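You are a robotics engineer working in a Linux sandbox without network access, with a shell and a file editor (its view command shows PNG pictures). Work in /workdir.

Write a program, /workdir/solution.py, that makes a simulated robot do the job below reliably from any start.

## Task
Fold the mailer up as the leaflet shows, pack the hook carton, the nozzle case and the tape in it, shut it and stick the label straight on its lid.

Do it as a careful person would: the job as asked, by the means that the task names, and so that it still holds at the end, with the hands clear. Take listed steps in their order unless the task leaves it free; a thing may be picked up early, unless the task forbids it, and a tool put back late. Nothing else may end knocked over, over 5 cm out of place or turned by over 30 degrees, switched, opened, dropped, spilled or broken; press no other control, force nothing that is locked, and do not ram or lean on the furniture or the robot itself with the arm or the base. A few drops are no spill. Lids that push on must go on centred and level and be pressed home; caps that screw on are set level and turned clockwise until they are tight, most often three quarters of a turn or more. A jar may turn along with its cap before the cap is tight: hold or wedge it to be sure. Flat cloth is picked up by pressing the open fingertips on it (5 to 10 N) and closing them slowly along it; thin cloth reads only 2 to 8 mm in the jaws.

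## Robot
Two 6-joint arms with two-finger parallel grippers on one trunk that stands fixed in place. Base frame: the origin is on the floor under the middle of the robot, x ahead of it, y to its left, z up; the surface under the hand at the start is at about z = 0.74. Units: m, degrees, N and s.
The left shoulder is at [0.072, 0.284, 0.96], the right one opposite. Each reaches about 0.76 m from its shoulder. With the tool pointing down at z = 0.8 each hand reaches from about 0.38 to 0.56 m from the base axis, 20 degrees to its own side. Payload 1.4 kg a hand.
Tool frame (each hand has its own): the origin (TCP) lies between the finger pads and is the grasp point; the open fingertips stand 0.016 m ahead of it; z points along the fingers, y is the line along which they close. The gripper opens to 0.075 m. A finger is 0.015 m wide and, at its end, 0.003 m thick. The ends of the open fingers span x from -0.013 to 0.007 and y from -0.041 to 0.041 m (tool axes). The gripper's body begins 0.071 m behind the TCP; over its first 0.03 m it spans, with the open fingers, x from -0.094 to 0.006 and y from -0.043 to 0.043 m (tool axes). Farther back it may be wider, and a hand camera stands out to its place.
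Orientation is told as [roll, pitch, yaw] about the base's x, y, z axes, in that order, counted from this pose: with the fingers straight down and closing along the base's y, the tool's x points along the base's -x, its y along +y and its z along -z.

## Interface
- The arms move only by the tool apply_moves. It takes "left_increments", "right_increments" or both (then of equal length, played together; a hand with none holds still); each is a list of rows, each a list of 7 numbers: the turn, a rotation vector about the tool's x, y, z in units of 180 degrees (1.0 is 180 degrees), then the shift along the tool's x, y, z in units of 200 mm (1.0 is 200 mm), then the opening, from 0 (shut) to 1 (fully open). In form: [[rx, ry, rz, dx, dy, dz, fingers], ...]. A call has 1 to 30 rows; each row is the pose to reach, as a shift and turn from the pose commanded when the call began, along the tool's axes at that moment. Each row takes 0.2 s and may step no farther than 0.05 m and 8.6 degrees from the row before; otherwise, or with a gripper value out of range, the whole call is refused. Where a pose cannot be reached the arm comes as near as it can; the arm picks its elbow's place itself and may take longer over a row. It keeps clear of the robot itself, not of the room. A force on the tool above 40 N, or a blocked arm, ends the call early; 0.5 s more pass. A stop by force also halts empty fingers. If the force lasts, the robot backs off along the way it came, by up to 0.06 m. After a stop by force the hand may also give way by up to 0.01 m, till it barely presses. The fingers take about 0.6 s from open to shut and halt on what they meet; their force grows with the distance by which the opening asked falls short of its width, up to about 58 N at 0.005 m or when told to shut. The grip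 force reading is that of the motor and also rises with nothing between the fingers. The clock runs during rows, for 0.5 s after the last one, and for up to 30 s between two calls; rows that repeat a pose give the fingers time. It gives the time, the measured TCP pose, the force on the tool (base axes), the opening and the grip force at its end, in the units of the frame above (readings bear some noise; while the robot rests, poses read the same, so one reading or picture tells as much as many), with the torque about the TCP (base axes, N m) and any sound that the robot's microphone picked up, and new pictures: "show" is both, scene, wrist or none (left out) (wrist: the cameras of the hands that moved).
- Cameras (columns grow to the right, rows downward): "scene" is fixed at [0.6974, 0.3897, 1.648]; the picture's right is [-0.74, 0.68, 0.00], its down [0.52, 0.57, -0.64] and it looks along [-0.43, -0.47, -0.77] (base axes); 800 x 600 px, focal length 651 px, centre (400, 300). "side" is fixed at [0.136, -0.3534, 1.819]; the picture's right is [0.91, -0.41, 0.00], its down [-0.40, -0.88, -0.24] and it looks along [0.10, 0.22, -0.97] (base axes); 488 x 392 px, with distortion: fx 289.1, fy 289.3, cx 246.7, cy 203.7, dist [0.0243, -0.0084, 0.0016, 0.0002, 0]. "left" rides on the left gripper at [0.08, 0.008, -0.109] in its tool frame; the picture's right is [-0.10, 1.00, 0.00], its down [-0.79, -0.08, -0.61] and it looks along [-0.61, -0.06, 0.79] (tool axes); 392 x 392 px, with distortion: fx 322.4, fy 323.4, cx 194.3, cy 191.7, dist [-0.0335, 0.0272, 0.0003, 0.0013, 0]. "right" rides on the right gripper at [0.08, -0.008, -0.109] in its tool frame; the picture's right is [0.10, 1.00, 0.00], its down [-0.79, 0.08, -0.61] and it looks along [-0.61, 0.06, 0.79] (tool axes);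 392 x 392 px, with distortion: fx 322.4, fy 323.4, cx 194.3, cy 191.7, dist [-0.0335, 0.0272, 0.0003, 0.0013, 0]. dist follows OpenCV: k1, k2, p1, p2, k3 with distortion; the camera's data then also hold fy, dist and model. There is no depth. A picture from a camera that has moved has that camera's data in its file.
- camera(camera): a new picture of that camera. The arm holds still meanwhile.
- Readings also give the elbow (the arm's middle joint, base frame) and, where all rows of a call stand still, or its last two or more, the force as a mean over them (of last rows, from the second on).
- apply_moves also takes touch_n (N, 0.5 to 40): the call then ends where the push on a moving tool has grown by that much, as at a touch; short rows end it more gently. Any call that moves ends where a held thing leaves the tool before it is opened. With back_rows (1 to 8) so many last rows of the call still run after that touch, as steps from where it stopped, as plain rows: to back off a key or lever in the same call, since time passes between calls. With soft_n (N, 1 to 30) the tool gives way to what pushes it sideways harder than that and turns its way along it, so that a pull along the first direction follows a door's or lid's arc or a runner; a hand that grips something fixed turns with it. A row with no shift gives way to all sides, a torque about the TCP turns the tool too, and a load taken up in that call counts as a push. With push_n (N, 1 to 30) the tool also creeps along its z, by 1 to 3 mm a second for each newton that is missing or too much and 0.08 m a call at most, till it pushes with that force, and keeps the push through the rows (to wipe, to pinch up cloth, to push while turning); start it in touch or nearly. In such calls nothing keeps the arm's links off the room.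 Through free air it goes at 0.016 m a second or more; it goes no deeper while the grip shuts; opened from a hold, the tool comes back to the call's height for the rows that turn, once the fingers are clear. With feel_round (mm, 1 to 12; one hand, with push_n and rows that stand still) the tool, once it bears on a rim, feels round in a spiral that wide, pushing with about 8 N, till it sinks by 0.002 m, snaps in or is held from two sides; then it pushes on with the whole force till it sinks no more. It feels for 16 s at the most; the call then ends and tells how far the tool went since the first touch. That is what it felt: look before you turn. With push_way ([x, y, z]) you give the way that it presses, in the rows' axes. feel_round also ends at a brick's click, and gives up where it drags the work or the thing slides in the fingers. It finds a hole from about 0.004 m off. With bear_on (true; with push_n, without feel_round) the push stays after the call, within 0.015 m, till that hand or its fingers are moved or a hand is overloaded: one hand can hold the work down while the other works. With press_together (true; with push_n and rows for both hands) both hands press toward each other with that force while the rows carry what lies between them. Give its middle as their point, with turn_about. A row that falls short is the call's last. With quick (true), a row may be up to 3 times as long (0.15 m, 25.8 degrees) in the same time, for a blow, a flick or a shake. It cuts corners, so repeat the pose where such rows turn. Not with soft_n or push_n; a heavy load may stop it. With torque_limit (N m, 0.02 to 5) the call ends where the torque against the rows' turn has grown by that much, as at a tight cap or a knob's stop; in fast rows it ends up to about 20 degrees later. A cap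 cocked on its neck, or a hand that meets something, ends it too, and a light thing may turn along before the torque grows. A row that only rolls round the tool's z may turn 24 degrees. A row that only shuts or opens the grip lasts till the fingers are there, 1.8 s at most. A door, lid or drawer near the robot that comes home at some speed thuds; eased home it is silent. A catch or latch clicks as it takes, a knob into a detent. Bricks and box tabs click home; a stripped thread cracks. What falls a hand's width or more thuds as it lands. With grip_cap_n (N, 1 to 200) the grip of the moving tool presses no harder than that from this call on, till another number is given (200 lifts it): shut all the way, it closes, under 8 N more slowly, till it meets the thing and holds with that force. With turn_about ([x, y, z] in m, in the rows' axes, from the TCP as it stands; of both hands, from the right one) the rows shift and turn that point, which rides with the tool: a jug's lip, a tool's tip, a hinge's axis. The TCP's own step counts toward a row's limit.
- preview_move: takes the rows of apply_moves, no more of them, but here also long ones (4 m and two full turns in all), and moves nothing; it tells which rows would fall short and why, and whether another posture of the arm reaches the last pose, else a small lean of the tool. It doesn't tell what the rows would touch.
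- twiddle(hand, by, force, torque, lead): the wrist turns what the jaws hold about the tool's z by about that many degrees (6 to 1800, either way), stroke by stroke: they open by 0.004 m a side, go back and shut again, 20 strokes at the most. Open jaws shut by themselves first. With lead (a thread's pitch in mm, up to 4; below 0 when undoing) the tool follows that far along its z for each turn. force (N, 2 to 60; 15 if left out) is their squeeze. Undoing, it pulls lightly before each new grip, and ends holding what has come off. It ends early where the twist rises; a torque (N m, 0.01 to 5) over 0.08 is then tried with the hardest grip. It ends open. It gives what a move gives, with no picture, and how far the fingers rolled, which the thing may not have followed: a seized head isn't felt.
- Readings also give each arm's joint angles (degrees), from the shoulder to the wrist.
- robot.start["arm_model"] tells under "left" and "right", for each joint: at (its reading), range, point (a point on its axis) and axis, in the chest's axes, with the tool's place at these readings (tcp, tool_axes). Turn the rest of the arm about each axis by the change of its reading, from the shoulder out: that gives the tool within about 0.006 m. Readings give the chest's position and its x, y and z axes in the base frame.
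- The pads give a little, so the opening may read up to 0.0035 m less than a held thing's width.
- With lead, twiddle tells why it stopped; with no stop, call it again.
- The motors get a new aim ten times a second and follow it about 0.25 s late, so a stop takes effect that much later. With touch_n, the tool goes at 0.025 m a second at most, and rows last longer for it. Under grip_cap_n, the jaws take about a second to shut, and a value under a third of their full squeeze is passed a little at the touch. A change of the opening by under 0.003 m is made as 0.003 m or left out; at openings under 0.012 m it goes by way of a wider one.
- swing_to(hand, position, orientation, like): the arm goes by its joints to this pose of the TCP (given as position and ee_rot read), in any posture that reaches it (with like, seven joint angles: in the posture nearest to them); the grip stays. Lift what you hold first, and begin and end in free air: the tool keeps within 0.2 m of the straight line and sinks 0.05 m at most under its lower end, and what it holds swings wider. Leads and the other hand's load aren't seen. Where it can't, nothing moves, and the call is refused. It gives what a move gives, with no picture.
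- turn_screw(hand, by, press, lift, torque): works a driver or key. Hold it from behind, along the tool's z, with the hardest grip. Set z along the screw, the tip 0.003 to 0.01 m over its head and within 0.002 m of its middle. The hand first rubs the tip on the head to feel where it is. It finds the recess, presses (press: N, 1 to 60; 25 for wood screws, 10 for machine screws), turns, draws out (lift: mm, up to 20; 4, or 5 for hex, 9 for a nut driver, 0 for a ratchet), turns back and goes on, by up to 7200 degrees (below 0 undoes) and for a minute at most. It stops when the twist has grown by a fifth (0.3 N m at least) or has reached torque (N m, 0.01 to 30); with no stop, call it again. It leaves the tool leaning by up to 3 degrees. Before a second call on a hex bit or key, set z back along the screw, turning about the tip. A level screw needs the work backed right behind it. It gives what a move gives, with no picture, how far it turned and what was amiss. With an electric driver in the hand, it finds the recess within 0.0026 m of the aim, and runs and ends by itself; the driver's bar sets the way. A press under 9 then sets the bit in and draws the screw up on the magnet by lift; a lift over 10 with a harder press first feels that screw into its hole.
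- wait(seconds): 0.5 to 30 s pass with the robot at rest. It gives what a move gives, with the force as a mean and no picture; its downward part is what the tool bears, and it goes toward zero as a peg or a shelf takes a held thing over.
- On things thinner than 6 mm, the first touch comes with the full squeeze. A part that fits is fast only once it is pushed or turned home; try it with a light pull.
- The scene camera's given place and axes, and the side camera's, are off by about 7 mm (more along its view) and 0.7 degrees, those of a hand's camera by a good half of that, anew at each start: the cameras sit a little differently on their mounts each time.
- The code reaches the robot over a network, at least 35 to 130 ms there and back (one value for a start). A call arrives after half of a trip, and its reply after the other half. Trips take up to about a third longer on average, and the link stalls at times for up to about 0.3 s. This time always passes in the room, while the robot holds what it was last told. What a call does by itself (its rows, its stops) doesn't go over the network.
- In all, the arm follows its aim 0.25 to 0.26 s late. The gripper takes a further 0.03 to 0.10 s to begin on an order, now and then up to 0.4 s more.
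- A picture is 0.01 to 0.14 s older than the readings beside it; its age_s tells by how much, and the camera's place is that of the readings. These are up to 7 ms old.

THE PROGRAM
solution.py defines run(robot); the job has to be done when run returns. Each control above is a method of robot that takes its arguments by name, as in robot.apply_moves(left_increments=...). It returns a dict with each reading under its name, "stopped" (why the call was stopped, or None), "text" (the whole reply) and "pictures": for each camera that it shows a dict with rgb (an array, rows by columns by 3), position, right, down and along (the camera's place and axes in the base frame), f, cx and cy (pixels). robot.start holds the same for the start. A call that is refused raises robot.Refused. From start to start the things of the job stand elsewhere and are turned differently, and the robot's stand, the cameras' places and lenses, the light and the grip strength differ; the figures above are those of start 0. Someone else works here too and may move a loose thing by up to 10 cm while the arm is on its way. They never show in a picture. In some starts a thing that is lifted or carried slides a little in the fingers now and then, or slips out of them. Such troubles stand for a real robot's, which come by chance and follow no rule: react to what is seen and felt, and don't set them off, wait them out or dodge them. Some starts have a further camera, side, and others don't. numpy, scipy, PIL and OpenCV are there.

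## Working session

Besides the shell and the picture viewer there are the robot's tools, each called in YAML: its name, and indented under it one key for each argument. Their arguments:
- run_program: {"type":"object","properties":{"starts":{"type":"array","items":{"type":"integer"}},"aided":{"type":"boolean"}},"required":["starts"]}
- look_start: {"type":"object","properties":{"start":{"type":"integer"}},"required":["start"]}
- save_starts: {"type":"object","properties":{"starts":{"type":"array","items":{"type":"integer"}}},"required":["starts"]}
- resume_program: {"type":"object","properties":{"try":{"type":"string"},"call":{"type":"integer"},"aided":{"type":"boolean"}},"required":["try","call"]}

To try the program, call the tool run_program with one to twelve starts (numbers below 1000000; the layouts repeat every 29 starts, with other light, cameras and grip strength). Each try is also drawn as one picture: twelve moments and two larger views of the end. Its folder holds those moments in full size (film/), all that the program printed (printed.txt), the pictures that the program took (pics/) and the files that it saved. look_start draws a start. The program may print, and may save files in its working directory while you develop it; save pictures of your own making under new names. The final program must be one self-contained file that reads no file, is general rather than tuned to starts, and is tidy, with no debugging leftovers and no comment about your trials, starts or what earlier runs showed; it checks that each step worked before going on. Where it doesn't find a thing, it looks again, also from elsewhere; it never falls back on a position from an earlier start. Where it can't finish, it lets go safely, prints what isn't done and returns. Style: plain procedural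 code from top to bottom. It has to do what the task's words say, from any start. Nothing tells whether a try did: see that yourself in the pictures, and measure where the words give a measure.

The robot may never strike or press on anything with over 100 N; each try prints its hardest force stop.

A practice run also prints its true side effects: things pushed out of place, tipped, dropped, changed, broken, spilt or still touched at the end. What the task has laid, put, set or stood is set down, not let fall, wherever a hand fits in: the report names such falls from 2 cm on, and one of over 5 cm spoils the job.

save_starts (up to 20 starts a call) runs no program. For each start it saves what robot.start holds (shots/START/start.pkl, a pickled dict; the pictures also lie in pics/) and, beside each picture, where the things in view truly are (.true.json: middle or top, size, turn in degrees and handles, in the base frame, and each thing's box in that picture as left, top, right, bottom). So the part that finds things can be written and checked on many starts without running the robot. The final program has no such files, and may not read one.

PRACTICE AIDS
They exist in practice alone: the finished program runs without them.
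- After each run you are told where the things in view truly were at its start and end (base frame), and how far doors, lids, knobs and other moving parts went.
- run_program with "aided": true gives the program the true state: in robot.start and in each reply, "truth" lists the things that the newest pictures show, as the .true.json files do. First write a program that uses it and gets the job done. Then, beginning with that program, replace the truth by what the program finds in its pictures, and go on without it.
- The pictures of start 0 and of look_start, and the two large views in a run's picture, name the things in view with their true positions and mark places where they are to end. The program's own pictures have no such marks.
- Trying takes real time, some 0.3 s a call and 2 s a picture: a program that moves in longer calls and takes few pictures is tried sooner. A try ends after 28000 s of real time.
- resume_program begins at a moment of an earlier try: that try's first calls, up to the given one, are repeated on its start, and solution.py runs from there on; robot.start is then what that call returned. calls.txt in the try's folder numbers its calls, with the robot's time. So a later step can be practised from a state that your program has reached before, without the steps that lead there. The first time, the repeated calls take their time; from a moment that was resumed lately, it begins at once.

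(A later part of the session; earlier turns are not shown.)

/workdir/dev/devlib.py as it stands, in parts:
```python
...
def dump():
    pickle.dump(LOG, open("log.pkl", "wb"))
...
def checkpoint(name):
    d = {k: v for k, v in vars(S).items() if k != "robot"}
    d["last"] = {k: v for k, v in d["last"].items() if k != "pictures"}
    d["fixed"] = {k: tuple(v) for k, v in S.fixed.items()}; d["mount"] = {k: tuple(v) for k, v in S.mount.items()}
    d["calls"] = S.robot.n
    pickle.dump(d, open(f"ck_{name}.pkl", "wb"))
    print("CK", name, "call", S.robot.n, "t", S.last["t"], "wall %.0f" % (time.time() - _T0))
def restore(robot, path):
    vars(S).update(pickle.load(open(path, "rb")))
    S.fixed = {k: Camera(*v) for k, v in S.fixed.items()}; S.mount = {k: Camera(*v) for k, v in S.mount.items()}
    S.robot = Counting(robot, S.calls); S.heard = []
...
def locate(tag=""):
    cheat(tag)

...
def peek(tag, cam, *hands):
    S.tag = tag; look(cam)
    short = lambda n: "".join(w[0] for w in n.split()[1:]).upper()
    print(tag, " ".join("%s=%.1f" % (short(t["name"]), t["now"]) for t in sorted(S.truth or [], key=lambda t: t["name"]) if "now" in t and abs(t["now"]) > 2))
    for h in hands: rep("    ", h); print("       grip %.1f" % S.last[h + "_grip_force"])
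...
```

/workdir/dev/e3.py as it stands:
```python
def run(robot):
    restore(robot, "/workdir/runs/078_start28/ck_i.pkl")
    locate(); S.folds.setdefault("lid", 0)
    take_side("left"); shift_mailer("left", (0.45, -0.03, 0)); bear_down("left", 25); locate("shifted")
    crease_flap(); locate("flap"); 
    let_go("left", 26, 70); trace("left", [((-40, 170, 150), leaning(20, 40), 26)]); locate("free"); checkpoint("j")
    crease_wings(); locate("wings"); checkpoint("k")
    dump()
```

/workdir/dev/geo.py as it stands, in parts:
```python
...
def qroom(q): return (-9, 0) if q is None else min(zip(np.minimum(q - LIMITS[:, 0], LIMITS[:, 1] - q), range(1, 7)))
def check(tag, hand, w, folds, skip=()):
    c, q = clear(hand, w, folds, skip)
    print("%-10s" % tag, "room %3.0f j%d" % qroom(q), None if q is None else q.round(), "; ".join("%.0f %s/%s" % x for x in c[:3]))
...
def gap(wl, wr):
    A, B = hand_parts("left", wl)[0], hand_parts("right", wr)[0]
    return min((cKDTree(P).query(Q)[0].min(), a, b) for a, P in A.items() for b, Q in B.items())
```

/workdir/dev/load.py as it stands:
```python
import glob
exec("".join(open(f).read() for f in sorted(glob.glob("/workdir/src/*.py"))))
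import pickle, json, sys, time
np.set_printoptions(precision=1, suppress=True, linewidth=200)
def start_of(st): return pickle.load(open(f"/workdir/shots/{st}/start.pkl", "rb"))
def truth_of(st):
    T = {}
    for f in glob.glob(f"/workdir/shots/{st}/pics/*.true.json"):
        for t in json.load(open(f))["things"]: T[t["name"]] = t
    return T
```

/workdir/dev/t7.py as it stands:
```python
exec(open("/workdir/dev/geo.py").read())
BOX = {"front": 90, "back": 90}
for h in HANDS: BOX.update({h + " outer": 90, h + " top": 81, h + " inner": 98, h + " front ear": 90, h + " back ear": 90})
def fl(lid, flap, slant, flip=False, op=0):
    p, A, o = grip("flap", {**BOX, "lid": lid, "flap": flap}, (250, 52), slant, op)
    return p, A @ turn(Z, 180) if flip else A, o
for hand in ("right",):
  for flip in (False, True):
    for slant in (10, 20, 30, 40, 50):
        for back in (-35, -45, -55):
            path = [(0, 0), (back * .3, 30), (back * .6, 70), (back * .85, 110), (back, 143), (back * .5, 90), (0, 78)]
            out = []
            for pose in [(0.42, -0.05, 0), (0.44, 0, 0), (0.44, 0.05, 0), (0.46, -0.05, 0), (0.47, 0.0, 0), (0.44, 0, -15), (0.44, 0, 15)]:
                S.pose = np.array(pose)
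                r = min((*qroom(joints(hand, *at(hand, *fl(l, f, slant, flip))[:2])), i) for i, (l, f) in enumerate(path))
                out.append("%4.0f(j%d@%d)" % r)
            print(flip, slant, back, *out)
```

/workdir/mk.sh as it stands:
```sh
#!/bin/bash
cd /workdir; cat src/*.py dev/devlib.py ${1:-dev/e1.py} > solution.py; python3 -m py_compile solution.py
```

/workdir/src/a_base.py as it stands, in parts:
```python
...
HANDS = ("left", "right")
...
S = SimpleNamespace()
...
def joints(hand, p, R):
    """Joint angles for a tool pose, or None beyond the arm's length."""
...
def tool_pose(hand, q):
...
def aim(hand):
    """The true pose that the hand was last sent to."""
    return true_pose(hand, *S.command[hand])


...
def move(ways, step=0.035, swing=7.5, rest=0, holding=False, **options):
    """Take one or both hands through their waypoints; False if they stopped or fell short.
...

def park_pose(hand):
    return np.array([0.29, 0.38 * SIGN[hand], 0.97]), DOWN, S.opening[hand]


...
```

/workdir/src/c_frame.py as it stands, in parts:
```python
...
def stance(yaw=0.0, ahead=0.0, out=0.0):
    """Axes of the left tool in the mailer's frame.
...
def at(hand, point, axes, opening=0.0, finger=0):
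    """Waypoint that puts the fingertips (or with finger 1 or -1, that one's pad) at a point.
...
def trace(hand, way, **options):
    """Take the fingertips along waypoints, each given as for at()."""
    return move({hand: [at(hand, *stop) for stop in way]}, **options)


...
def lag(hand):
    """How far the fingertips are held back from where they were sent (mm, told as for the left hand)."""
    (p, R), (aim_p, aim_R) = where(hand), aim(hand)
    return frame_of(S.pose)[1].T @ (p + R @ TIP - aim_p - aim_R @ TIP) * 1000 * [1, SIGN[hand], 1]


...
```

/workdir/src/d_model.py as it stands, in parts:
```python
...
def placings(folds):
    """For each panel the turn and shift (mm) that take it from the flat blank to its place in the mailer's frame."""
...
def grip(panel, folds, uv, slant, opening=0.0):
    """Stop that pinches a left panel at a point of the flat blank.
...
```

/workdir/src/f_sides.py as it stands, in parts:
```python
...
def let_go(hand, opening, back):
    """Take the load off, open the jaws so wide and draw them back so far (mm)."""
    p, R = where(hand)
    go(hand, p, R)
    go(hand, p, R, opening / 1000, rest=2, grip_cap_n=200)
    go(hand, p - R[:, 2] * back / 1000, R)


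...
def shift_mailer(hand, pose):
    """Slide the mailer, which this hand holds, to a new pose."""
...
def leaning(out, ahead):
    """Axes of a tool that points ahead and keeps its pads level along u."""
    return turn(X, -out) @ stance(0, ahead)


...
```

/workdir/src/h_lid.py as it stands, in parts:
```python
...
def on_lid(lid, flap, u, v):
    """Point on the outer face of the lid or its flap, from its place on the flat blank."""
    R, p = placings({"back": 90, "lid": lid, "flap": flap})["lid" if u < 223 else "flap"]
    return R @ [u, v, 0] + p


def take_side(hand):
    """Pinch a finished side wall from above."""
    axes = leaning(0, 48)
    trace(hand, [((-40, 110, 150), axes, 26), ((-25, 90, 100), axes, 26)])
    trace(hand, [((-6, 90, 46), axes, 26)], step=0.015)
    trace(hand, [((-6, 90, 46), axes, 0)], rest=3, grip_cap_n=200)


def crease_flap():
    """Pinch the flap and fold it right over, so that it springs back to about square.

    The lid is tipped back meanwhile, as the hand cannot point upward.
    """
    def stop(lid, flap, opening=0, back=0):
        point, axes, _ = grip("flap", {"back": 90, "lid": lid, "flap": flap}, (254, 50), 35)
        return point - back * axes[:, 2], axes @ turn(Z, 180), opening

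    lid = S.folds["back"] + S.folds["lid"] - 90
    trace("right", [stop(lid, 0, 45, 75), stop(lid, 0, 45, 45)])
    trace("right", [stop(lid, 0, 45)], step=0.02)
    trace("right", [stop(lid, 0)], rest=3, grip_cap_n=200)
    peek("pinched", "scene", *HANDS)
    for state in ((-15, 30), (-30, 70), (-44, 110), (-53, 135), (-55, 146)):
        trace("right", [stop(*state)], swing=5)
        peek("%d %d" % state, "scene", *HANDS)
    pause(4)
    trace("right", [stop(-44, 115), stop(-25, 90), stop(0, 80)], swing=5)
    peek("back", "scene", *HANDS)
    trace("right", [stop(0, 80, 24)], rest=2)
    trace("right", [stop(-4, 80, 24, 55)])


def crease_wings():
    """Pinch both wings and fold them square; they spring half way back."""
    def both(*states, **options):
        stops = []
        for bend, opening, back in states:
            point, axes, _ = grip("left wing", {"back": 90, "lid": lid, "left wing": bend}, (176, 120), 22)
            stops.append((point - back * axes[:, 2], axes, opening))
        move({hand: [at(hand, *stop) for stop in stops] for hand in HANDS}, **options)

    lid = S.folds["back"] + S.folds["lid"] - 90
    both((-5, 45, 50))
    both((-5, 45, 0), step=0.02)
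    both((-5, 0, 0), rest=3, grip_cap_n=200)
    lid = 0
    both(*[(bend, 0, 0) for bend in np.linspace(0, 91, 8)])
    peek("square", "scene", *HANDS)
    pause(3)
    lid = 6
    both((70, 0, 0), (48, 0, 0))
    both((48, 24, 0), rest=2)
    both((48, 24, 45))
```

resume_program:
  try: "084_start28"
  call: 304
  aided: true

```text
start 28: the program ran to its end; ended at 409 s after 13 calls; force stops 0; side effects: order box left side is still touched; order box left inner is still touched; picture: runs/085_start28/film.png
truly, at the start (base frame, m): mailer middle [0.33, 0.002, 0.741], turned -86.0 degrees; hook carton middle [0.574, -0.285, 0.752], turned -83.0 degrees; mailer inside top [0.334, 0.002, 0.743], turned -86.0 degrees; nozzle case middle [0.494, -0.289, 0.752], turned -93.0 degrees; tape middle [0.414, -0.293, 0.752], turned 93.0 degrees; label middle [0.349, 0.374, 0.815], turned -88.0 degrees; mailer left outer wall middle [0.321, 0.127, 0.741], turned to -0.0 degrees (shut 90.0, open 0.0); mailer left wall top middle [0.319, 0.163, 0.741], turned to 0.0 degrees (shut 90.0, open 0.0); mailer left back ear middle [0.407, 0.121, 0.741], turned to 0.0 degrees (shut 90.0, open 0.0); mailer left front ear middle [0.237, 0.109, 0.741], turned to -0.0 degrees (shut 90.0, open 0.0); mailer left inner wall middle [0.316, 0.198, 0.741], turned to 0.0 degrees (shut 90.0, open 0.0); mailer back wall middle [0.416, 0.007, 0.741], turned to -0.0 degrees (shut 90.0, open 0.0); mailer front wall middle [0.244, -0.004, 0.741], turned to 0.0 degrees (shut 90.0, open 0.0); mailer left lid wing middle [0.494, 0.119, 0.741], turned to 0.0 degrees (shut 90.0, open 0.0); mailer lid middle [0.501, 0.013, 0.741], turned to -0.0 degrees (shut 90.0, open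 0.0); mailer right outer wall middle [0.338, -0.124, 0.741], turned to -0.0 degrees (shut 90.0, open 0.0)
truly, at the end (base frame, m): mailer middle [0.46, -0.037, 0.742], turned -91.0 degrees; hook carton middle [0.465, 0.015, 0.751], turned -6.0 degrees; mailer inside top [0.464, -0.037, 0.743], turned -91.0 degrees; nozzle case middle [0.462, -0.03, 0.751], turned -6.0 degrees; tape middle [0.463, -0.087, 0.751], turned 90.0 degrees; label middle [0.349, 0.374, 0.815], turned -88.0 degrees; mailer left wall top middle [0.462, 0.053, 0.807], turned to 80.5 degrees (shut 90.0, open 0.0); mailer left outer wall middle [0.462, 0.057, 0.774], turned to 89.7 degrees (shut 90.0, open 0.0); mailer left lid wing middle [0.519, 0.068, 0.859], turned to 0.0 degrees (shut 90.0, open 0.0); mailer front wall middle [0.406, -0.036, 0.774], turned to 89.3 degrees (shut 90.0, open 0.0); mailer back wall middle [0.515, -0.038, 0.774], turned to 89.3 degrees (shut 90.0, open 0.0); mailer lid middle [0.517, -0.038, 0.859], turned to -1.2 degrees (shut 90.0, open 0.0); mailer right inner wall middle [0.459, -0.123, 0.776], turned to 98.2 degrees (shut 90.0, open 0.0); mailer right wall top middle [0.459, -0.127, 0.807], turned to 81.1 degrees (shut 90.0, open 0.0); mailer right outer wall middle [0.459, -0.13, 0.774], turned to 89.6 degrees (shut 90.0, open 0.0); mailer tuck flap middle [0.52, -0.038, 0.94], turned to -0.1 degrees (shut 90.0, open 0.0)
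truly, parts that move: mailer left outer wall turns from 90 (shut) to 0 (open) degrees: -0 at the start, -0 to 89.8 on the way, 89.7 at the end; mailer left wall top turns from 90 (shut) to 0 (open) degrees: 0 at the start, 0 to 80.6 on the way, 80.5 at the end; mailer left back ear turns from 90 (shut) to 0 (open) degrees: 0 at the start, 0 to 0 on the way, 0 at the end; mailer left front ear turns from 90 (shut) to 0 (open) degrees: -0 at the start, -0 to -0 on the way, -0 at the end; mailer left inner wall turns from 90 (shut) to 0 (open) degrees: 0 at the start, 0 to 0 on the way, 0 at the end; mailer back wall turns from 90 (shut) to 0 (open) degrees: -0 at the start, -0 to 89.3 on the way, 89.3 at the end; mailer front wall turns from 90 (shut) to 0 (open) degrees: 0 at the start, 0 to 89.3 on the way, 89.3 at the end; mailer left lid wing turns from 90 (shut) to 0 (open) degrees: 0 at the start, 0 to 0 on the way, 0 at the end
 t396 moved [-2.1 -0.8] -2 tilt 0 LFE=90? LO=90 LT=80 LI=99? RFE=90? RO=90 RT=81 RI=98 back=89 RBE=90? RW=-16 front=89? LBE=90?
shifted t407 moved [ 2.3 -6.1] -1 tilt 0 LFE=90? LO=90 LT=80 LI=99? RFE=90? RO=90 RT=81 RI=98 back=89 RBE=90? RW=-16? front=89 LBE=90?
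SHORT None ['right hand out of reach, approached as far as the arm can: row 5 (row 5: joint 4 at its end (1 is at the shoulder); short by 0.022 m and 7.0 degrees)']
```

```bash
cd /workdir && cat > dev/pr.sh <<'EOF'
#!/bin/bash
d=$(ls -d /workdir/runs/${1}* | tail -1)
grep -v "^ *grip " $d/printed.txt | sed 's/LIW=[0-9.]* //; s/RIW=[0-9.]* //; s/LWT=[0-9.]* //; s/RWT=[0-9.]* *//; s/LOW=[0-9.]* //; s/ROW=[0-9.]* *//; s/[LR][FB]E=90[.0?]* //g; s/[LR]O=90?* //g; s/[LR]T=8[01]?* //g; s/[LR]I=9[89]?* //g; s/  */ /g' | cut -c1-140
EOF
chmod +x dev/pr.sh; dev/pr.sh 085 | head -24; python3 dev/show.py 085
```

```text
 t396 moved [-2.1 -0.8] -2 tilt 0 back=89 RW=-16 front=89? LBE=90?
shifted t407 moved [ 2.3 -6.1] -1 tilt 0 back=89 RW=-16? front=89 LBE=90?
SHORT None ['right hand out of reach, approached as far as the arm can: row 5 (row 5: joint 4 at its end (1 is at the shoulder); short by 0.
[(0, '', 'scene'), (1, '', 'side'), (2, 'shifted', 'scene'), (3, 'shifted', 'side')]
```

```bash
cd /workdir && python3 - <<'EOF'
import re
p='src/a_base.py'; s=open(p).read()
s=s.replace('''def park_pose(hand):''','''def travel(goals):
    """Take hands through free air to their waypoints by turning each joint evenly."""
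    ways = {}
    for hand, (p, R, opening) in goals.items():
        first, last = joints(hand, *aim(hand)), joints(hand, p, R)
        between = [] if first is None or last is None else np.linspace(first, last, 5)[1:-1]
        ways[hand] = [(*tool_pose(hand, q), opening) for q in between] + [(p, R, opening)]
    return move(ways, step=0.045)


def park_pose(hand):''')
open(p,'w').write(s)
p='src/h_lid.py'; s=open(p).read()
s=s.replace('''    trace("right", [stop(lid, 0, 45, 75), stop(lid, 0, 45, 45)])
''','''    travel({"right": at("right", *stop(lid, 0, 45, 60))})
''')
s=s.replace('''    both((-5, 45, 50))
''','''    travel({hand: at(hand, *stop(-5, 45, 55)) for hand in HANDS})
''')
s=s.replace('''    def both(*states, **options):
        stops = []
        for bend, opening, back in states:
            point, axes, _ = grip("left wing", {"back": 90, "lid": lid, "left wing": bend}, (176, 120), 22)
            stops.append((point - back * axes[:, 2], axes, opening))
        move({hand: [at(hand, *stop) for stop in stops] for hand in HANDS}, **options)
''','''    def stop(bend, opening, back):
        point, axes, _ = grip("left wing", {"back": 90, "lid": lid, "left wing": bend}, (176, 120), 22)
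        return point - back * axes[:, 2], axes, opening

    def both(*states, **options):
        move({hand: [at(hand, *stop(*state)) for state in states] for hand in HANDS}, **options)
''')
open(p,'w').write(s)
EOF
./mk.sh dev/e3.py
```

```text
(no output)
```

resume_program:
  try: "084_start28"
  call: 304
  aided: true

```text
start 28: the program ran to its end; ended at 439 s after 40 calls; force stops 0; side effects: none; picture: runs/086_start28/film.png
truly, at the start (base frame, m): mailer middle [0.33, 0.002, 0.741], turned -86.0 degrees; hook carton middle [0.574, -0.285, 0.752], turned -83.0 degrees; mailer inside top [0.334, 0.002, 0.743], turned -86.0 degrees; nozzle case middle [0.494, -0.289, 0.752], turned -93.0 degrees; tape middle [0.414, -0.293, 0.752], turned 93.0 degrees; label middle [0.349, 0.374, 0.815], turned -88.0 degrees; mailer left outer wall middle [0.321, 0.127, 0.741], turned to -0.0 degrees (shut 90.0, open 0.0); mailer left wall top middle [0.319, 0.163, 0.741], turned to 0.0 degrees (shut 90.0, open 0.0); mailer left back ear middle [0.407, 0.121, 0.741], turned to 0.0 degrees (shut 90.0, open 0.0); mailer left front ear middle [0.237, 0.109, 0.741], turned to -0.0 degrees (shut 90.0, open 0.0); mailer left inner wall middle [0.316, 0.198, 0.741], turned to 0.0 degrees (shut 90.0, open 0.0); mailer back wall middle [0.416, 0.007, 0.741], turned to -0.0 degrees (shut 90.0, open 0.0); mailer front wall middle [0.244, -0.004, 0.741], turned to 0.0 degrees (shut 90.0, open 0.0); mailer left lid wing middle [0.494, 0.119, 0.741], turned to 0.0 degrees (shut 90.0, open 0.0); mailer lid middle [0.501, 0.013, 0.741], turned to -0.0 degrees (shut 90.0, open 0.0); mailer right outer wall middle [0.338, -0.124, 0.741], turned to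 -0.0 degrees (shut 90.0, open 0.0)
truly, at the end (base frame, m): mailer middle [0.461, -0.038, 0.741], turned -91.0 degrees; hook carton middle [0.467, 0.014, 0.751], turned -7.0 degrees; mailer inside top [0.465, -0.038, 0.743], turned -91.0 degrees; nozzle case middle [0.463, -0.031, 0.751], turned -7.0 degrees; tape middle [0.464, -0.088, 0.751], turned 90.0 degrees; label middle [0.349, 0.374, 0.815], turned -88.0 degrees; mailer right lid wing middle [0.526, -0.145, 0.858], turned to -16.3 degrees (shut 90.0, open 0.0); mailer left lid wing middle [0.524, 0.066, 0.858], turned to 0.0 degrees (shut 90.0, open 0.0); mailer left wall top middle [0.464, 0.052, 0.807], turned to 80.3 degrees (shut 90.0, open 0.0); mailer right wall top middle [0.459, -0.128, 0.807], turned to 81.1 degrees (shut 90.0, open 0.0); mailer left outer wall middle [0.464, 0.056, 0.774], turned to 89.6 degrees (shut 90.0, open 0.0); mailer right inner wall middle [0.459, -0.124, 0.776], turned to 98.2 degrees (shut 90.0, open 0.0); mailer tuck flap middle [0.502, -0.039, 0.92], turned to 78.1 degrees (shut 90.0, open 0.0); mailer lid middle [0.522, -0.039, 0.858], turned to -8.9 degrees (shut 90.0, open 0.0); order tray middle [0.494, -0.289, 0.746], turned -87.0 degrees; mailer back wall middle [0.515, -0.039, 0.774], turned to 90.9 degrees (shut 90.0, open 0.0)
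truly, parts that move: mailer left outer wall turns from 90 (shut) to 0 (open) degrees: -0 at the start, -0 to 89.8 on the way, 89.6 at the end; mailer left wall top turns from 90 (shut) to 0 (open) degrees: 0 at the start, 0 to 80.6 on the way, 80.3 at the end; mailer left back ear turns from 90 (shut) to 0 (open) degrees: 0 at the start, 0 to 0 on the way, 0 at the end; mailer left front ear turns from 90 (shut) to 0 (open) degrees: -0 at the start, -0 to -0 on the way, -0 at the end; mailer left inner wall turns from 90 (shut) to 0 (open) degrees: 0 at the start, 0 to 0 on the way, 0 at the end; mailer back wall turns from 90 (shut) to 0 (open) degrees: -0 at the start, -0 to 91 on the way, 90.9 at the end; mailer front wall turns from 90 (shut) to 0 (open) degrees: 0 at the start, 0 to 89.4 on the way, 89.4 at the end; mailer left lid wing turns from 90 (shut) to 0 (open) degrees: 0 at the start, 0 to 0 on the way, 0 at the end
 lag [-1.5  1.   0.1] rot [ 0.1 -0.2  0.3] F [ 3.  -0.2 -0.1] op 2.1 
       grip 57.2
-15 30 FW=89.3 LOW=89.7 LWT=80.5 L=-5.8 RIW=98.2 RLW=-16.3 ROW=89.6 RWT=81.1 TF=20.5
     l tip [-5.8 95.3 45.8] lag [ 5.4 -1.8  9.1] rot [-0.3 -1.7 -0.1] F [-3.1  1.3 11.5] op 8.7 
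       grip 56.9
     r tip [ 67.3 -49.9 199.4] lag [-5.7  0.1  2.5] rot [ 0.6  2.2 -0.2] F [ 3.8 -0.4  2.1] op 2.1 
       grip 56.9
-30 70 BW=84.8 FW=89.3 LOW=89.7 LWT=80.5 L=-16.9 RIW=98.2 RLW=-16.3 RWT=81.1 TF=60.9
     l tip [-5.3 95.2 45.9] lag [ 5.8 -1.9  9.3] rot [-0.4 -1.9  0.1] F [-2.5  0.3 10.1] op 8.7 
       grip 57.2
     r tip [ 82.7 -49.5 184.9] lag [-3.6  0.5  4.7] rot [1.1 1.  0.6] F [-2.8 -0.1  4.8] op 2.1 
       grip 56.9
-44 110 BW=84.7 FW=89.3 LOW=89.7 LWT=80.5 L=-29.9 RBE=89.4 RLW=-16.3 RWT=81.1 TF=101.9
     l tip [-5.1 95.3 45.9] lag [ 6.  -1.9  9.3] rot [-0.4 -1.9  0.2] F [-3.3  1.4  9.2] op 8.7 
       grip 57.0
     r tip [ 96.  -49.  160.9] lag [-2.3  1.   7.1] rot [ 0.8 -0.5  0.9] F [-2.2  0.1  4.9] op 2.1 
       grip 56.9
-53 135 BW=84.7 FW=89.3 LOW=89.7 LWT=80.5 L=-36.9 RBE=89.4 RLW=-16.3 RWT=81.1 TF=126.4
     l tip [-5.1 95.3 45.9] lag [ 6.  -1.9  9.3] rot [-0.4 -1.9  0.2] F [-2.1  0.5 11. ] op 8.7 
       grip 56.8
     r tip [104.4 -49.1 143.7] lag [-2.4  0.9 10.5] rot [ 0.6 -1.7  1. ] F [-4.6 -0.9  6.8] op 2.1 
       grip 57.1
-55 146 BW=85.0 FW=89.3 LOW=89.7 LWT=80.5 L=-38.4 RBE=89.4 RLW=-16.3 RWT=81.1 TF=137.4
     l tip [-5.  95.3 45.9] lag [ 6.1 -1.9  9.3] rot [-0.4 -1.9  0.2] F [-2.6  0.1  9.8] op 8.7 
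       grip 57.1
     r tip [105.9 -49.  137.4] lag [-2.7  1.  12. ] rot [ 0.6 -2.4  1. ] F [-4.3 -1.   5.3] op 2.1 
       grip 57.2
back BW=91.0 FW=89.4 LOW=89.7 LWT=80.5 RIW=98.2 RLW=-16.3 RWT=81.1 TF=78.1
     l tip [-4.4 94.4 46. ] lag [ 6.8 -2.8  9.4] rot [-0.3 -2.1 -0.4] F [-2.   0.4  6.7] op 8.7 
       grip 57.1
     r tip [ 21.8 -50.2 174.4] lag [-1.7 -0.2 -1.4] rot [0.2 1.2 0.4] F [ 3.4  1.6 -0.3] op 2.1 
       grip 57.1
flap t432 moved [ 2. -1.] 0 tilt 0 LFE=90? LO=90 LT=80 LI=99? RFE=90? RO=90 RT=81 RI=98 back=91 lid=-9 flap=78 RBE=90? RW=-16 front=89 LBE=90?
free t436 moved [-1. -0.] 0 tilt 0 LFE=90? LO=90 LT=80 LI=99? RFE=90? RO=90 RT=81 RI=98 back=91 lid=-9 flap=78 RBE=90? RW=-16 front=89 LBE=90?
CK j call 343 t 436.2 wall 87
ROOM left [65, 42, 19, -3]
ROOM right [-90]
SHORT None ['right hand out of reach, approached as far as the arm can: row 11 (row 11: joint 4 at its end (1 is at the shoulder); short by 0.003 m and 2.0 degrees)']
```

```bash
cd /workdir && dev/pr.sh 086 | head -14; python3 dev/show.py 086
```

```text
 t396 moved [-2.1 -0.8] -2 tilt 0 back=89 RW=-16 front=89? LBE=90?
shifted t407 moved [ 2.3 -6.1] -1 tilt 0 back=89 RW=-16? front=89 LBE=90?
pinched BW=89.3 FW=89.3 RLW=-16.3 
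 l tip [-6.2 95.3 45.7] lag [ 4.9 -1.8 9.1] rot [-0.2 -1.6 -0.1] F [-5.3 1.8 11.8] op 8.7 
 r tip [ 57. -49. 201.5] lag [-1.5 1. 0.1] rot [ 0.1 -0.2 0.3] F [ 3. -0.2 -0.1] op 2.1 
-15 30 FW=89.3 L=-5.8 RLW=-16.3 TF=20.5
 l tip [-5.8 95.3 45.8] lag [ 5.4 -1.8 9.1] rot [-0.3 -1.7 -0.1] F [-3.1 1.3 11.5] op 8.7 
 r tip [ 67.3 -49.9 199.4] lag [-5.7 0.1 2.5] rot [ 0.6 2.2 -0.2] F [ 3.8 -0.4 2.1] op 2.1 
-30 70 BW=84.8 FW=89.3 L=-16.9 RLW=-16.3 TF=60.9
 l tip [-5.3 95.2 45.9] lag [ 5.8 -1.9 9.3] rot [-0.4 -1.9 0.1] F [-2.5 0.3 10.1] op 8.7 
 r tip [ 82.7 -49.5 184.9] lag [-3.6 0.5 4.7] rot [1.1 1. 0.6] F [-2.8 -0.1 4.8] op 2.1 
-44 110 BW=84.7 FW=89.3 L=-29.9 RBE=89.4 RLW=-16.3 TF=101.9
 l tip [-5.1 95.3 45.9] lag [ 6. -1.9 9.3] rot [-0.4 -1.9 0.2] F [-3.3 1.4 9.2] op 8.7 
 r tip [ 96. -49. 160.9] lag [-2.3 1. 7.1] rot [ 0.8 -0.5 0.9] F [-2.2 0.1 4.9] op 2.1 
[(0, '', 'scene'), (1, '', 'side'), (2, 'shifted', 'scene'), (3, 'shifted', 'side'), (4, 'pinched', 'scene'), (5, '-15 30', 'scene'), (6, '-30 70', 'scene'), (7, '-44 110', 'scene'), (8, '-53 135', 'scene'), (9, '-55 146', 'scene'), (10, 'back', 'scene'), (11, 'flap', 'scene'), (12, 'flap', 'side'), (13, 'free', 'scene'), (14, 'free', 'side')]
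```

```bash
cd /workdir && cat > dev/t9.py <<'EOF'
exec(open("/workdir/dev/t7.py").read().split("for hand in")[0])
def wg(lid, bend, uv, slant, op=0, back=0):
    p, A, o = grip("left wing", {**BOX, "lid": lid, "left wing": bend}, uv, slant, op)
    return p - back * A[:, 2], A, o
for slant in (22, 27):
  for pose in ((0.44, 0, 0), (0.42, 0, 0), (0.41, 0.04, 0), (0.41, -0.04, 0), (0.40, 0, 0), (0.38, 0, 0), (0.41, 0, 6), (0.41, 0, -6)):
    S.pose = np.array(pose)
    print(slant, pose, *["%4.0f j%d" % qroom(joints("left", *at("left", *wg(l, b, (174, 120), slant, 0, back))[:2])) for l, b, back in ((-10, 0, 50), (-10, 0, 0), (-10, -10, 0), (-10, 5, 50), (0, 0, 0), (0, 45, 0), (0, 91, 0), (6, 48, 45))])
# fingertips outside the wings
def tipw(lid, bend, out, ahead, yaw, a=195, n=38):
    R, p = placings({**BOX, "lid": lid, "left wing": bend})["left wing"]
    return R @ [a, 82.5 + n, -4] + p, stance(yaw, ahead, out), 0
S.pose = np.array([0.41, 0, 0])
for out, ahead, yaw in ((35, 10, 0), (45, 10, 0), (40, 20, 0), (40, 0, 0)):
    for lid, bend in ((0, 45), (0, 70), (0, 92), (25, 92), (55, 92)):
        w = tipw(lid, bend, out, ahead, yaw)
        check("%d %d %d %d" % (out, ahead, lid, bend), "left", w, {**BOX, "lid": lid, "flap": 78, "left wing": bend, "right wing": bend}, ("wing",))
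EOF
python3 dev/t9.py
```

```text
22 (0.44, 0, 0)    8 j4   20 j5  -16 j4   21 j5   20 j5   34 j3   39 j3   18 j3
22 (0.42, 0, 0)   12 j4   20 j5   -4 j4   21 j5   20 j5   29 j3   35 j3   14 j3
22 (0.41, 0.04, 0)    0 j4   20 j4  -13 j4   16 j4   20 j5   25 j3   27 j3   10 j3
22 (0.41, -0.04, 0)   20 j5   20 j5   13 j4   21 j5   22 j5   30 j3   41 j5   15 j3
22 (0.4, 0, 0)   16 j4   20 j5    2 j4   21 j5   20 j5   24 j3   32 j3   10 j3
22 (0.38, 0, 0)   19 j4   20 j5    7 j4   21 j5   20 j5   20 j3   30 j3    5 j3
22 (0.41, 0, 6)   20 j5   20 j5   19 j5   21 j5   22 j5   22 j3   36 j3    8 j3
22 (0.41, 0, -6)   -6 j4   15 j4   -9 j0   12 j4   20 j5   32 j3   32 j3   17 j3
27 (0.44, 0, 0)    9 j4   25 j5  -10 j4   25 j4   25 j5   37 j3   43 j3   22 j3
27 (0.42, 0, 0)   13 j4   25 j5    0 j4   25 j5   25 j5   33 j3   39 j3   18 j3
27 (0.41, 0.04, 0)    4 j4   21 j4   -7 j4   17 j4   25 j5   29 j3   31 j3   15 j3
27 (0.41, -0.04, 0)   25 j5   25 j5   14 j4   26 j5   27 j5   34 j3   45 j5   19 j3
27 (0.4, 0, 0)   17 j4   25 j5    6 j4   25 j5   26 j5   28 j3   36 j3   14 j3
27 (0.38, 0, 0)   20 j4   25 j5   11 j4   25 j5   26 j5   24 j3   33 j3   10 j3
27 (0.41, 0, 6)   25 j5   25 j5   22 j4   26 j5   27 j5   26 j3   40 j3   12 j3
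27 (0.41, 0, -6)   -3 j4   16 j4   -9 j0   13 j4   25 j5   36 j3   36 j3   21 j3
35 10 0 45 room  49 j4 [12. 29. 95. 39. 58. 14.] 32 finger/lid; 40 finger/flap; 75 finger/left top
35 10 0 70 room  51 j4 [14. 27. 98. 37. 58. 16.] 27 finger/lid; 29 finger/flap; 68 house/flap
35 10 0 92 room  53 j4 [16. 26. 98. 35. 59. 18.] 16 finger/flap; 18 finger/lid; 61 house/flap
35 10 25 92 room  58 j5 [ 17.  23. 109.  27.  60.  20.] 12 finger/lid; 19 finger/flap; 47 finger/left top
35 10 55 92 room  57 j3 [ 18.  25. 118.  16.  60.  20.] 7 finger/left top; 8 finger/left inner; 9 finger/left outer
45 10 0 45 room  45 j5 [ 8. 30. 97. 35. 47. 11.] 32 finger/lid; 42 finger/flap; 74 finger/left top
45 10 0 70 room  46 j5 [ 10.  28. 101.  32.  48.  14.] 29 finger/lid; 32 finger/flap; 72 finger/left top
45 10 0 92 room  46 j5 [ 12.  27. 102.  30.  48.  16.] 20 finger/flap; 21 finger/lid; 67 house/flap
45 10 25 92 room  47 j5 [ 13.  24. 113.  21.  49.  18.] 16 finger/lid; 23 finger/flap; 47 finger/left top
45 10 55 92 room  47 j5 [ 14.  27. 120.  10.  49.  18.] 6 finger/left top; 8 finger/left inner; 9 finger/left outer
40 20 0 45 room  52 j5 [ 11.  22. 107.  23.  54.  12.] 32 finger/lid; 41 finger/flap; 74 finger/left top
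40 20 0 70 room  53 j5 [ 13.  20. 110.  21.  55.  15.] 30 finger/flap; 30 finger/lid; 71 finger/left top
40 20 0 92 room  54 j5 [ 15.  20. 111.  19.  56.  17.] 17 finger/flap; 24 finger/lid; 64 house/flap
40 20 25 92 room  54 j3 [ 16.  17. 121.  11.  57.  18.] 16 finger/lid; 20 finger/flap; 46 finger/left top
40 20 55 92 room  46 j3 [ 17.  20. 129.  -1.  57.  19.] 6 finger/left top; 7 finger/left inner; 8 finger/left outer
40 0 0 45  room  37 j4 [ 9. 37. 84. 51. 51. 12.] 32 finger/lid; 42 finger/flap; 76 finger/left top
40 0 0 70  room  40 j4 [11. 35. 87. 48. 51. 15.] 27 finger/lid; 32 finger/flap; 73 house/flap
40 0 0 92  room  42 j4 [13. 34. 89. 46. 51. 17.] 17 finger/lid; 19 finger/flap; 64 house/flap
40 0 25 92 room  49 j5 [ 14.  31. 101.  37.  51.  18.] 14 finger/lid; 21 finger/flap; 48 finger/left top
40 0 55 92 room  50 j5 [ 15.  32. 109.  27.  52.  19.] 8 finger/left top; 9 finger/left inner; 10 finger/left outer
```

```bash
cd /workdir && sed -i 's/stop(-5, 45, 55)/stop(3, 50, 50)/; s/both((-5, 45, 0), step=0.02)/both((0, 50, 0), step=0.02)/; s/both((-5, 0, 0), rest=3/both((0, 0, 0), rest=3/' src/h_lid.py && cat >> src/h_lid.py <<'EOF'


def tuck_wings():
    """Press both wings square with the shut fingertips, whose friction then draws the lid down till they are in."""
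    def stop(hand, lid, bend, off=2.5):
        R, p = placings({"back": 90, "lid": lid, "left wing": bend})["left wing"]
        return R @ [196, 118, -off] + p + extra[hand], stance(0, 15, 40)

    def both(*states, **options):
        move({hand: [at(hand, *stop(hand, *state)) for state in states] for hand in HANDS}, **options)

    lid, extra = S.folds["back"] + S.folds["lid"] - 90, {hand: np.zeros(3) for hand in HANDS}
    travel({hand: at(hand, (40, 185, 190), stance(0, 15, 40)) for hand in HANDS})
    both((lid, 15, 20), (lid, 38, 5))
    both(*[(min(lid, 0), bend) for bend in (50, 65, 80, 94)], step=0.01)
    peek("pressed", "scene", *HANDS)
    for _ in range(2):
        extra = {hand: -lag(hand) for hand in HANDS}
        both((0, 94), step=0.01)
    peek("insisted", "scene", *HANDS)
    for lid in (10, 20, 30, 45, 58):
        both((lid, 94), step=0.008)
        peek("lid %d" % lid, "scene", *HANDS)
    move({hand: [at(hand, (-5, 125, 110), stance(0, 15, 40))] for hand in HANDS})
EOF
cat > dev/e3.py <<'EOF'
def run(robot):
    restore(robot, "/workdir/runs/086_start28/ck_j.pkl")
    locate()
    take_side("left"); shift_mailer("left", (0.41, 0, 0))
    let_go("left", 26, 70); trace("left", [((-40, 170, 150), leaning(20, 40), 26)]); locate("free")
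    crease_wings(); locate("wings"); checkpoint("k")
    tuck_wings(); locate("tucked"); checkpoint("l")
    dump()
EOF
./mk.sh dev/e3.py; grep -n "" runs/086_start28/calls.txt | sed -n '332,346p' | cut -c1-120
```

```text
332:332 429.1 s apply_moves
333:333 429.2 s camera
334:334 430.6 s apply_moves
335:335 431.6 s apply_moves
336:336 431.7 s camera
337:337 431.8 s camera
338:338 432.6 s apply_moves
339:339 434.0 s apply_moves
340:340 435.0 s apply_moves
341:341 436.2 s apply_moves
342:342 436.3 s camera
343:343 436.4 s camera
344:344 439.2 s apply_moves
```

resume_program:
  try: "086_start28"
  call: 343
  aided: true

```text
start 28: the program ran to its end; ended at 483 s after 45 calls; force stops 0; side effects: none; picture: runs/087_start28/film.png
truly, at the start (base frame, m): mailer middle [0.33, 0.002, 0.741], turned -86.0 degrees; hook carton middle [0.574, -0.285, 0.752], turned -83.0 degrees; mailer inside top [0.334, 0.002, 0.743], turned -86.0 degrees; nozzle case middle [0.494, -0.289, 0.752], turned -93.0 degrees; tape middle [0.414, -0.293, 0.752], turned 93.0 degrees; label middle [0.349, 0.374, 0.815], turned -88.0 degrees; mailer left outer wall middle [0.321, 0.127, 0.741], turned to -0.0 degrees (shut 90.0, open 0.0); mailer left wall top middle [0.319, 0.163, 0.741], turned to 0.0 degrees (shut 90.0, open 0.0); mailer left back ear middle [0.407, 0.121, 0.741], turned to 0.0 degrees (shut 90.0, open 0.0); mailer left front ear middle [0.237, 0.109, 0.741], turned to -0.0 degrees (shut 90.0, open 0.0); mailer left inner wall middle [0.316, 0.198, 0.741], turned to 0.0 degrees (shut 90.0, open 0.0); mailer back wall middle [0.416, 0.007, 0.741], turned to -0.0 degrees (shut 90.0, open 0.0); mailer front wall middle [0.244, -0.004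, 0.741], turned to 0.0 degrees (shut 90.0, open 0.0); mailer left lid wing middle [0.494, 0.119, 0.741], turned to 0.0 degrees (shut 90.0, open 0.0); mailer lid middle [0.501, 0.013, 0.741], turned to -0.0 degrees (shut 90.0, open 0.0); mailer right outer wall middle [0.338, -0.124, 0.741], turned to -0.0 degrees (shut 90.0, open 0.0)
truly, at the end (base frame, m): mailer middle [0.423, -0.004, 0.741], turned -93.0 degrees; hook carton middle [0.43, 0.047, 0.751], turned -8.0 degrees; mailer inside top [0.427, -0.005, 0.743], turned -93.0 degrees; nozzle case middle [0.425, 0.002, 0.751], turned -8.0 degrees; tape middle [0.425, -0.055, 0.751], turned 89.0 degrees; label middle [0.349, 0.374, 0.815], turned -88.0 degrees; mailer right lid wing middle [0.457, -0.103, 0.86], turned to 51.4 degrees (shut 90.0, open 0.0); mailer left lid wing middle [0.467, 0.09, 0.86], turned to 51.4 degrees (shut 90.0, open 0.0); mailer left wall top middle [0.428, 0.086, 0.807], turned to 80.0 degrees (shut 90.0, open 0.0); mailer right wall top middle [0.418, -0.094, 0.807], turned to 81.1 degrees (shut 90.0, open 0.0); mailer left outer wall middle [0.428, 0.089, 0.774], turned to 89.7 degrees (shut 90.0, open 0.0); mailer right outer wall middle [0.418, -0.098, 0.774], turned to 89.6 degrees (shut 90.0, open 0.0); mailer left inner wall middle [0.427, 0.082, 0.776], turned to 99.3 degrees (shut 90.0, open 0.0); mailer right inner wall middle [0.419, -0.091, 0.776], turned to 98.2 degrees (shut 90.0, open 0.0); mailer left back ear middle [0.457, 0.084, 0.772], turned to 89.5 degrees (shut 90.0, open 0.0); mailer lid middle [0.481, -0.007, 0.859], turned to -4.9 degrees (shut 90.0, open 0.0)
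truly, parts that move: mailer left outer wall turns from 90 (shut) to 0 (open) degrees: -0 at the start, -0 to 89.9 on the way, 89.7 at the end; mailer left wall top turns from 90 (shut) to 0 (open) degrees: 0 at the start, 0 to 80.6 on the way, 80 at the end; mailer left back ear turns from 90 (shut) to 0 (open) degrees: 0 at the start, 0 to 89.5 on the way, 89.5 at the end; mailer left front ear turns from 90 (shut) to 0 (open) degrees: -0 at the start, -0 to -0 on the way, -0 at the end; mailer left inner wall turns from 90 (shut) to 0 (open) degrees: 0 at the start, 0 to 99.3 on the way, 99.3 at the end; mailer back wall turns from 90 (shut) to 0 (open) degrees: -0 at the start, -0 to 91 on the way, 90.4 at the end; mailer front wall turns from 90 (shut) to 0 (open) degrees: 0 at the start, 0 to 89.5 on the way, 89.5 at the end; mailer left lid wing turns from 90 (shut) to 0 (open) degrees: 0 at the start, 0 to 92.5 on the way, 51.4 at the end
78 RBE=90? RW=46 front=89 LBE=90? LW=51
CK k call 368 t 467.7 wall 133
pressed BW=90.8 FW=89.4 LLW=86.9 LOW=89.7 L=-2.6 RIW=98.2 RLW=83.5 ROW=89.6 RWT=81.1 TF=78.1
     l tip [ 22.3  86.7 143.2] lag [ 0.4  2.6 -1.9] rot [0.8 0.1 0. ] F [3.4 2.4 0.4] op 0.0 
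       grip 42.7
     r tip [ 21.5 -86.8 144.7] lag [-0.5 -2.7 -0.4] rot [-0.6  0.1 -0.1] F [-0.9 -1.8  0.2] op 0.0 
       grip 43.5
insisted BW=90.8 FW=89.4 LLW=89.2 LOW=89.7 RIW=98.2 RLW=88.2 ROW=89.6 RWT=81.1 TF=78.1
     l tip [ 18.2  84.  142.5] lag [ 1.2  3.6 -2.9] rot [ 1.3 -0.2  0.2] F [ 1.8  1.6 -0.5] op 0.0 
       grip 42.9
     r tip [ 18.  -84.5 142.9] lag [ 0.  -3.4 -1.5] rot [-0.7  0.2 -0.1] F [ 2.2 -1.6 -0.4] op 0.0 
       grip 43.1
lid 10 BW=90.8 FW=89.4 LLW=89.3 LOW=89.7 RIW=98.2 RLW=89.5 ROW=89.6 RWT=81.1 TF=78.1
     l tip [  5.5  84.  136.3] lag [ 1.4  3.6 -1.8] rot [ 1.2 -0.1  0.2] F [ 3.1  1.4 -0.1] op 0.0 
       grip 43.0
     r tip [  5.4 -84.3 135.7] lag [ 0.3 -3.3 -1.3] rot [-0.7  0.1 -0.1] F [ 3.  -0.2 -0.3] op 0.0 
       grip 43.7
lid 20 BW=90.8 FW=89.4 LLW=89.5 LOW=89.7 L=-3.2 RIW=98.2 RLW=89.7 ROW=89.6 RWT=81.1 TF=78.1
     l tip [ -6.1  84.  127. ] lag [ 1.3  3.6 -1.5] rot [ 0.9 -0.1  0.3] F [ 2.8  0.  -0.5] op 0.0 
       grip 42.9
     r tip [ -7.3 -84.1 125.4] lag [-1.  -3.  -2.1] rot [-0.5 -0.  -0.2] F [ 5.7  0.5 -0.8] op 0.0 
       grip 43.2
lid 30 BW=90.7 FW=89.5 LLW=85.6 LOW=89.7 L=-3.2 RIW=98.2 RLW=83.6 ROW=89.6 RWT=81.1 TF=78.1
     l tip [-16.9  82.5 116.3] lag [ 0.   2.1 -0.9] rot [0.8 0.  0.4] F [ 4.8 -1.1 -0.9] op 0.0 
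       grip 42.9
     r tip [-16.2 -84.1 115.3] lag [-0.2 -3.1 -0.9] rot [-0.4  0.1 -0.1] F [ 2.8 -0.1  0.1] op 0.0 
       grip 43.5
lid 45 BW=90.5 FW=89.5 LLW=75.7 LOW=89.7 L=-2.8 RIW=98.2 RLW=74.5 ROW=89.6 RWT=81.1 TF=78.1
     l tip [-27.6  81.7  97.1] lag [-0.3  1.3 -0.4] rot [0.2 0.2 0.1] F [3.3 0.7 0.8] op 0.0 
       grip 42.7
     r tip [-27.3 -82.4  98.4] lag [-1.  -1.4  2. ] rot [-0.1 -0.1  0. ] F [-0.5 -0.3  1.9] op 0.0 
       grip 43.5
lid 58 BW=90.4 FW=89.5 LLW=71.6 LOW=89.7 L=-3.7 RIW=98.2 RLW=70.6 ROW=89.6 RWT=81.1 TF=78.1
     l tip [-31.6  82.1  80. ] lag [0.4 1.7 1.2] rot [ 0.2  0.2 -0. ] F [0.3 1.8 1. ] op 0.0 
       grip 42.5
     r tip [-32.1 -81.5  78.6] lag [-1.2 -0.5  0.9] rot [0.  0.1 0.1] F [-3.6 -2.4  2.6] op 0.0 
       grip 43.3
tucked t483 moved [-1. -1.] 0 tilt 0 LFE=90? LO=90 LT=80? LI=99? RFE=90? RO=90 RT=81 RI=98 back=90 lid=-5 flap=78 RBE=90? RW=51 front=90 LBE=90? LW=51
CK l call 388 t 482.6 wall 161
```

```bash
cd /workdir && dev/pr.sh 087 | head -16; python3 dev/show.py 087
```

```text
 t436 moved [0. 0.] 0 tilt 0 back=91 lid=-9 flap=78 RW=-16 front=89 LBE=90?
free t448 moved [ 0.3 -2.1] -1 tilt 0 back=91 lid=-9 flap=78 RW=-16 front=89? LBE=90?
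square BW=90.7 FW=89.4 LLW=92.4 RLW=88.9 TF=78.1
 l tip [ 17.2 84.1 124.7] lag [0.7 2.3 1.2] rot [ 0.1 -0.5 0.6] F [-1.6 3.6 2.5] op 2.1 
 r tip [ 16.6 -82.5 126. ] lag [ 0.1 -0.7 2.5] rot [ 0.1 -0.3 -0.1] F [-0.6 -3. 0.1] op 2.1 
wings t468 moved [6. 0.1] -2 tilt 0 back=91 lid=-4 flap=78 RW=46 front=89 LW=51
CK k call 368 t 467.7 wall 133
pressed BW=90.8 FW=89.4 LLW=86.9 L=-2.6 RLW=83.5 TF=78.1
 l tip [ 22.3 86.7 143.2] lag [ 0.4 2.6 -1.9] rot [0.8 0.1 0. ] F [3.4 2.4 0.4] op 0.0 
 r tip [ 21.5 -86.8 144.7] lag [-0.5 -2.7 -0.4] rot [-0.6 0.1 -0.1] F [-0.9 -1.8 0.2] op 0.0 
insisted BW=90.8 FW=89.4 LLW=89.2 RLW=88.2 TF=78.1
 l tip [ 18.2 84. 142.5] lag [ 1.2 3.6 -2.9] rot [ 1.3 -0.2 0.2] F [ 1.8 1.6 -0.5] op 0.0 
 r tip [ 18. -84.5 142.9] lag [ 0. -3.4 -1.5] rot [-0.7 0.2 -0.1] F [ 2.2 -1.6 -0.4] op 0.0 
lid 10 BW=90.8 FW=89.4 LLW=89.3 RLW=89.5 TF=78.1
 l tip [ 5.5 84. 136.3] lag [ 1.4 3.6 -1.8] rot [ 1.2 -0.1 0.2] F [ 3.1 1.4 -0.1] op 0.0 
 r tip [ 5.4 -84.3 135.7] lag [ 0.3 -3.3 -1.3] rot [-0.7 0.1 -0.1] F [ 3. -0.2 -0.3] op 0.0 
[(0, '', 'scene'), (1, '', 'side'), (2, 'free', 'scene'), (3, 'free', 'side'), (4, 'square', 'scene'), (5, 'wings', 'scene'), (6, 'wings', 'side'), (7, 'pressed', 'scene'), (8, 'insisted', 'scene'), (9, 'lid 10', 'scene'), (10, 'lid 20', 'scene'), (11, 'lid 30', 'scene'), (12, 'lid 45', 'scene'), (13, 'lid 58', 'scene'), (14, 'tucked', 'scene'), (15, 'tucked', 'side')]
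```

```bash
cd /workdir && python3 - <<'EOF'
p='src/h_lid.py'; s=open(p).read()
s=s[:s.index("def tuck_wings")]
s+='''def tuck_wings():
    """With open jaws, one finger of each hand presses its wing square while the other bears on the flap.

    That tips the lid till the wings are inside the side walls, and on, so that it stays there.
    """
    def stop(lid, out=0, up=0):
        point = on_lid(lid, S.folds["flap"], 223 + np.interp(lid, [0, 38], [27, 1]), 30 + out)
        return point + [0, 0, up], leaning(45, 5), 72, -1

    def both(*states, **options):
        move({hand: [at(hand, *stop(*state)) for state in states] for hand in HANDS}, **options)

    lid = S.folds["back"] + S.folds["lid"] - 90
    travel({hand: at(hand, *stop(lid, 65, 12)) for hand in HANDS})
    both((lid, 0, 8), step=0.012)
    peek("pressed", "scene", *HANDS)
    for lid in (lid, 10, 20, 30, 40):
        both((lid,), step=0.008)
        peek("lid %d" % lid, "scene", *HANDS)
    both((50, 6), (61, 10), step=0.008)
    peek("low", "scene", *HANDS)
    both((45, 10), (28, 14, 10), step=0.015)
    both((28, 75, 15))
'''
open(p,'w').write(s)
EOF
cat > dev/e3.py <<'EOF'
def run(robot):
    restore(robot, "/workdir/runs/087_start28/ck_k.pkl")
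    locate()
    tuck_wings(); locate("tucked"); checkpoint("l")
    dump()
EOF
./mk.sh dev/e3.py; cat > dev/t9.py <<'EOF'
exec(open("/workdir/dev/t7.py").read().split("for hand in")[0])
def stop(lid, out=0, up=0):
    point = on_lid(lid, 78, 223 + np.interp(lid, [0, 38], [27, 1]), 30 + out)
    return point + [0, 0, up], leaning(45, 5), 72, -1
S.pose = np.array([0.41, 0, 0])
for st in ((-5, 65, 12), (-5, 0, 8), (10,), (30,), (40,), (61, 10)):
    w = stop(*st); check(str(st), "left", w, {**BOX, "lid": st[0], "flap": 78, "left wing": 90, "right wing": 90}, ("wing", "flap")); print("   gap %.0f %s %s" % gap(w, w))
EOF
python3 dev/t9.py
```

```text
(-5, 65, 12) room  42 j4 [ 7. 32. 89. 46. 46. 14.] 30 finger/lid; 88 finger/left top; 89 finger/left outer
   gap 185 finger finger
(-5, 0, 8) room  47 j5 [15. 33. 89. 37. 49. 25.] 10 finger/lid; 56 house/flap; 65 finger/left top
   gap 55 finger finger
(10,)      room  47 j5 [16. 30. 98. 31. 49. 26.] 10 finger/lid; 49 finger/left top; 50 finger/left inner
   gap 55 finger finger
(30,)      room  48 j5 [ 17.  28. 106.  25.  50.  27.] 0 finger/lid; 34 finger/left top; 35 finger/left inner
   gap 55 finger finger
(40,)      room  48 j5 [ 17.  27. 109.  21.  50.  28.] 2 finger/lid; 25 finger/left top; 26 finger/left inner
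   gap 55 finger finger
(61, 10)   room  48 j5 [ 17.  26. 119.  13.  50.  27.] 0 finger/left outer; 0 finger/left top; 1 finger/left front ear
   gap 75 finger finger
```

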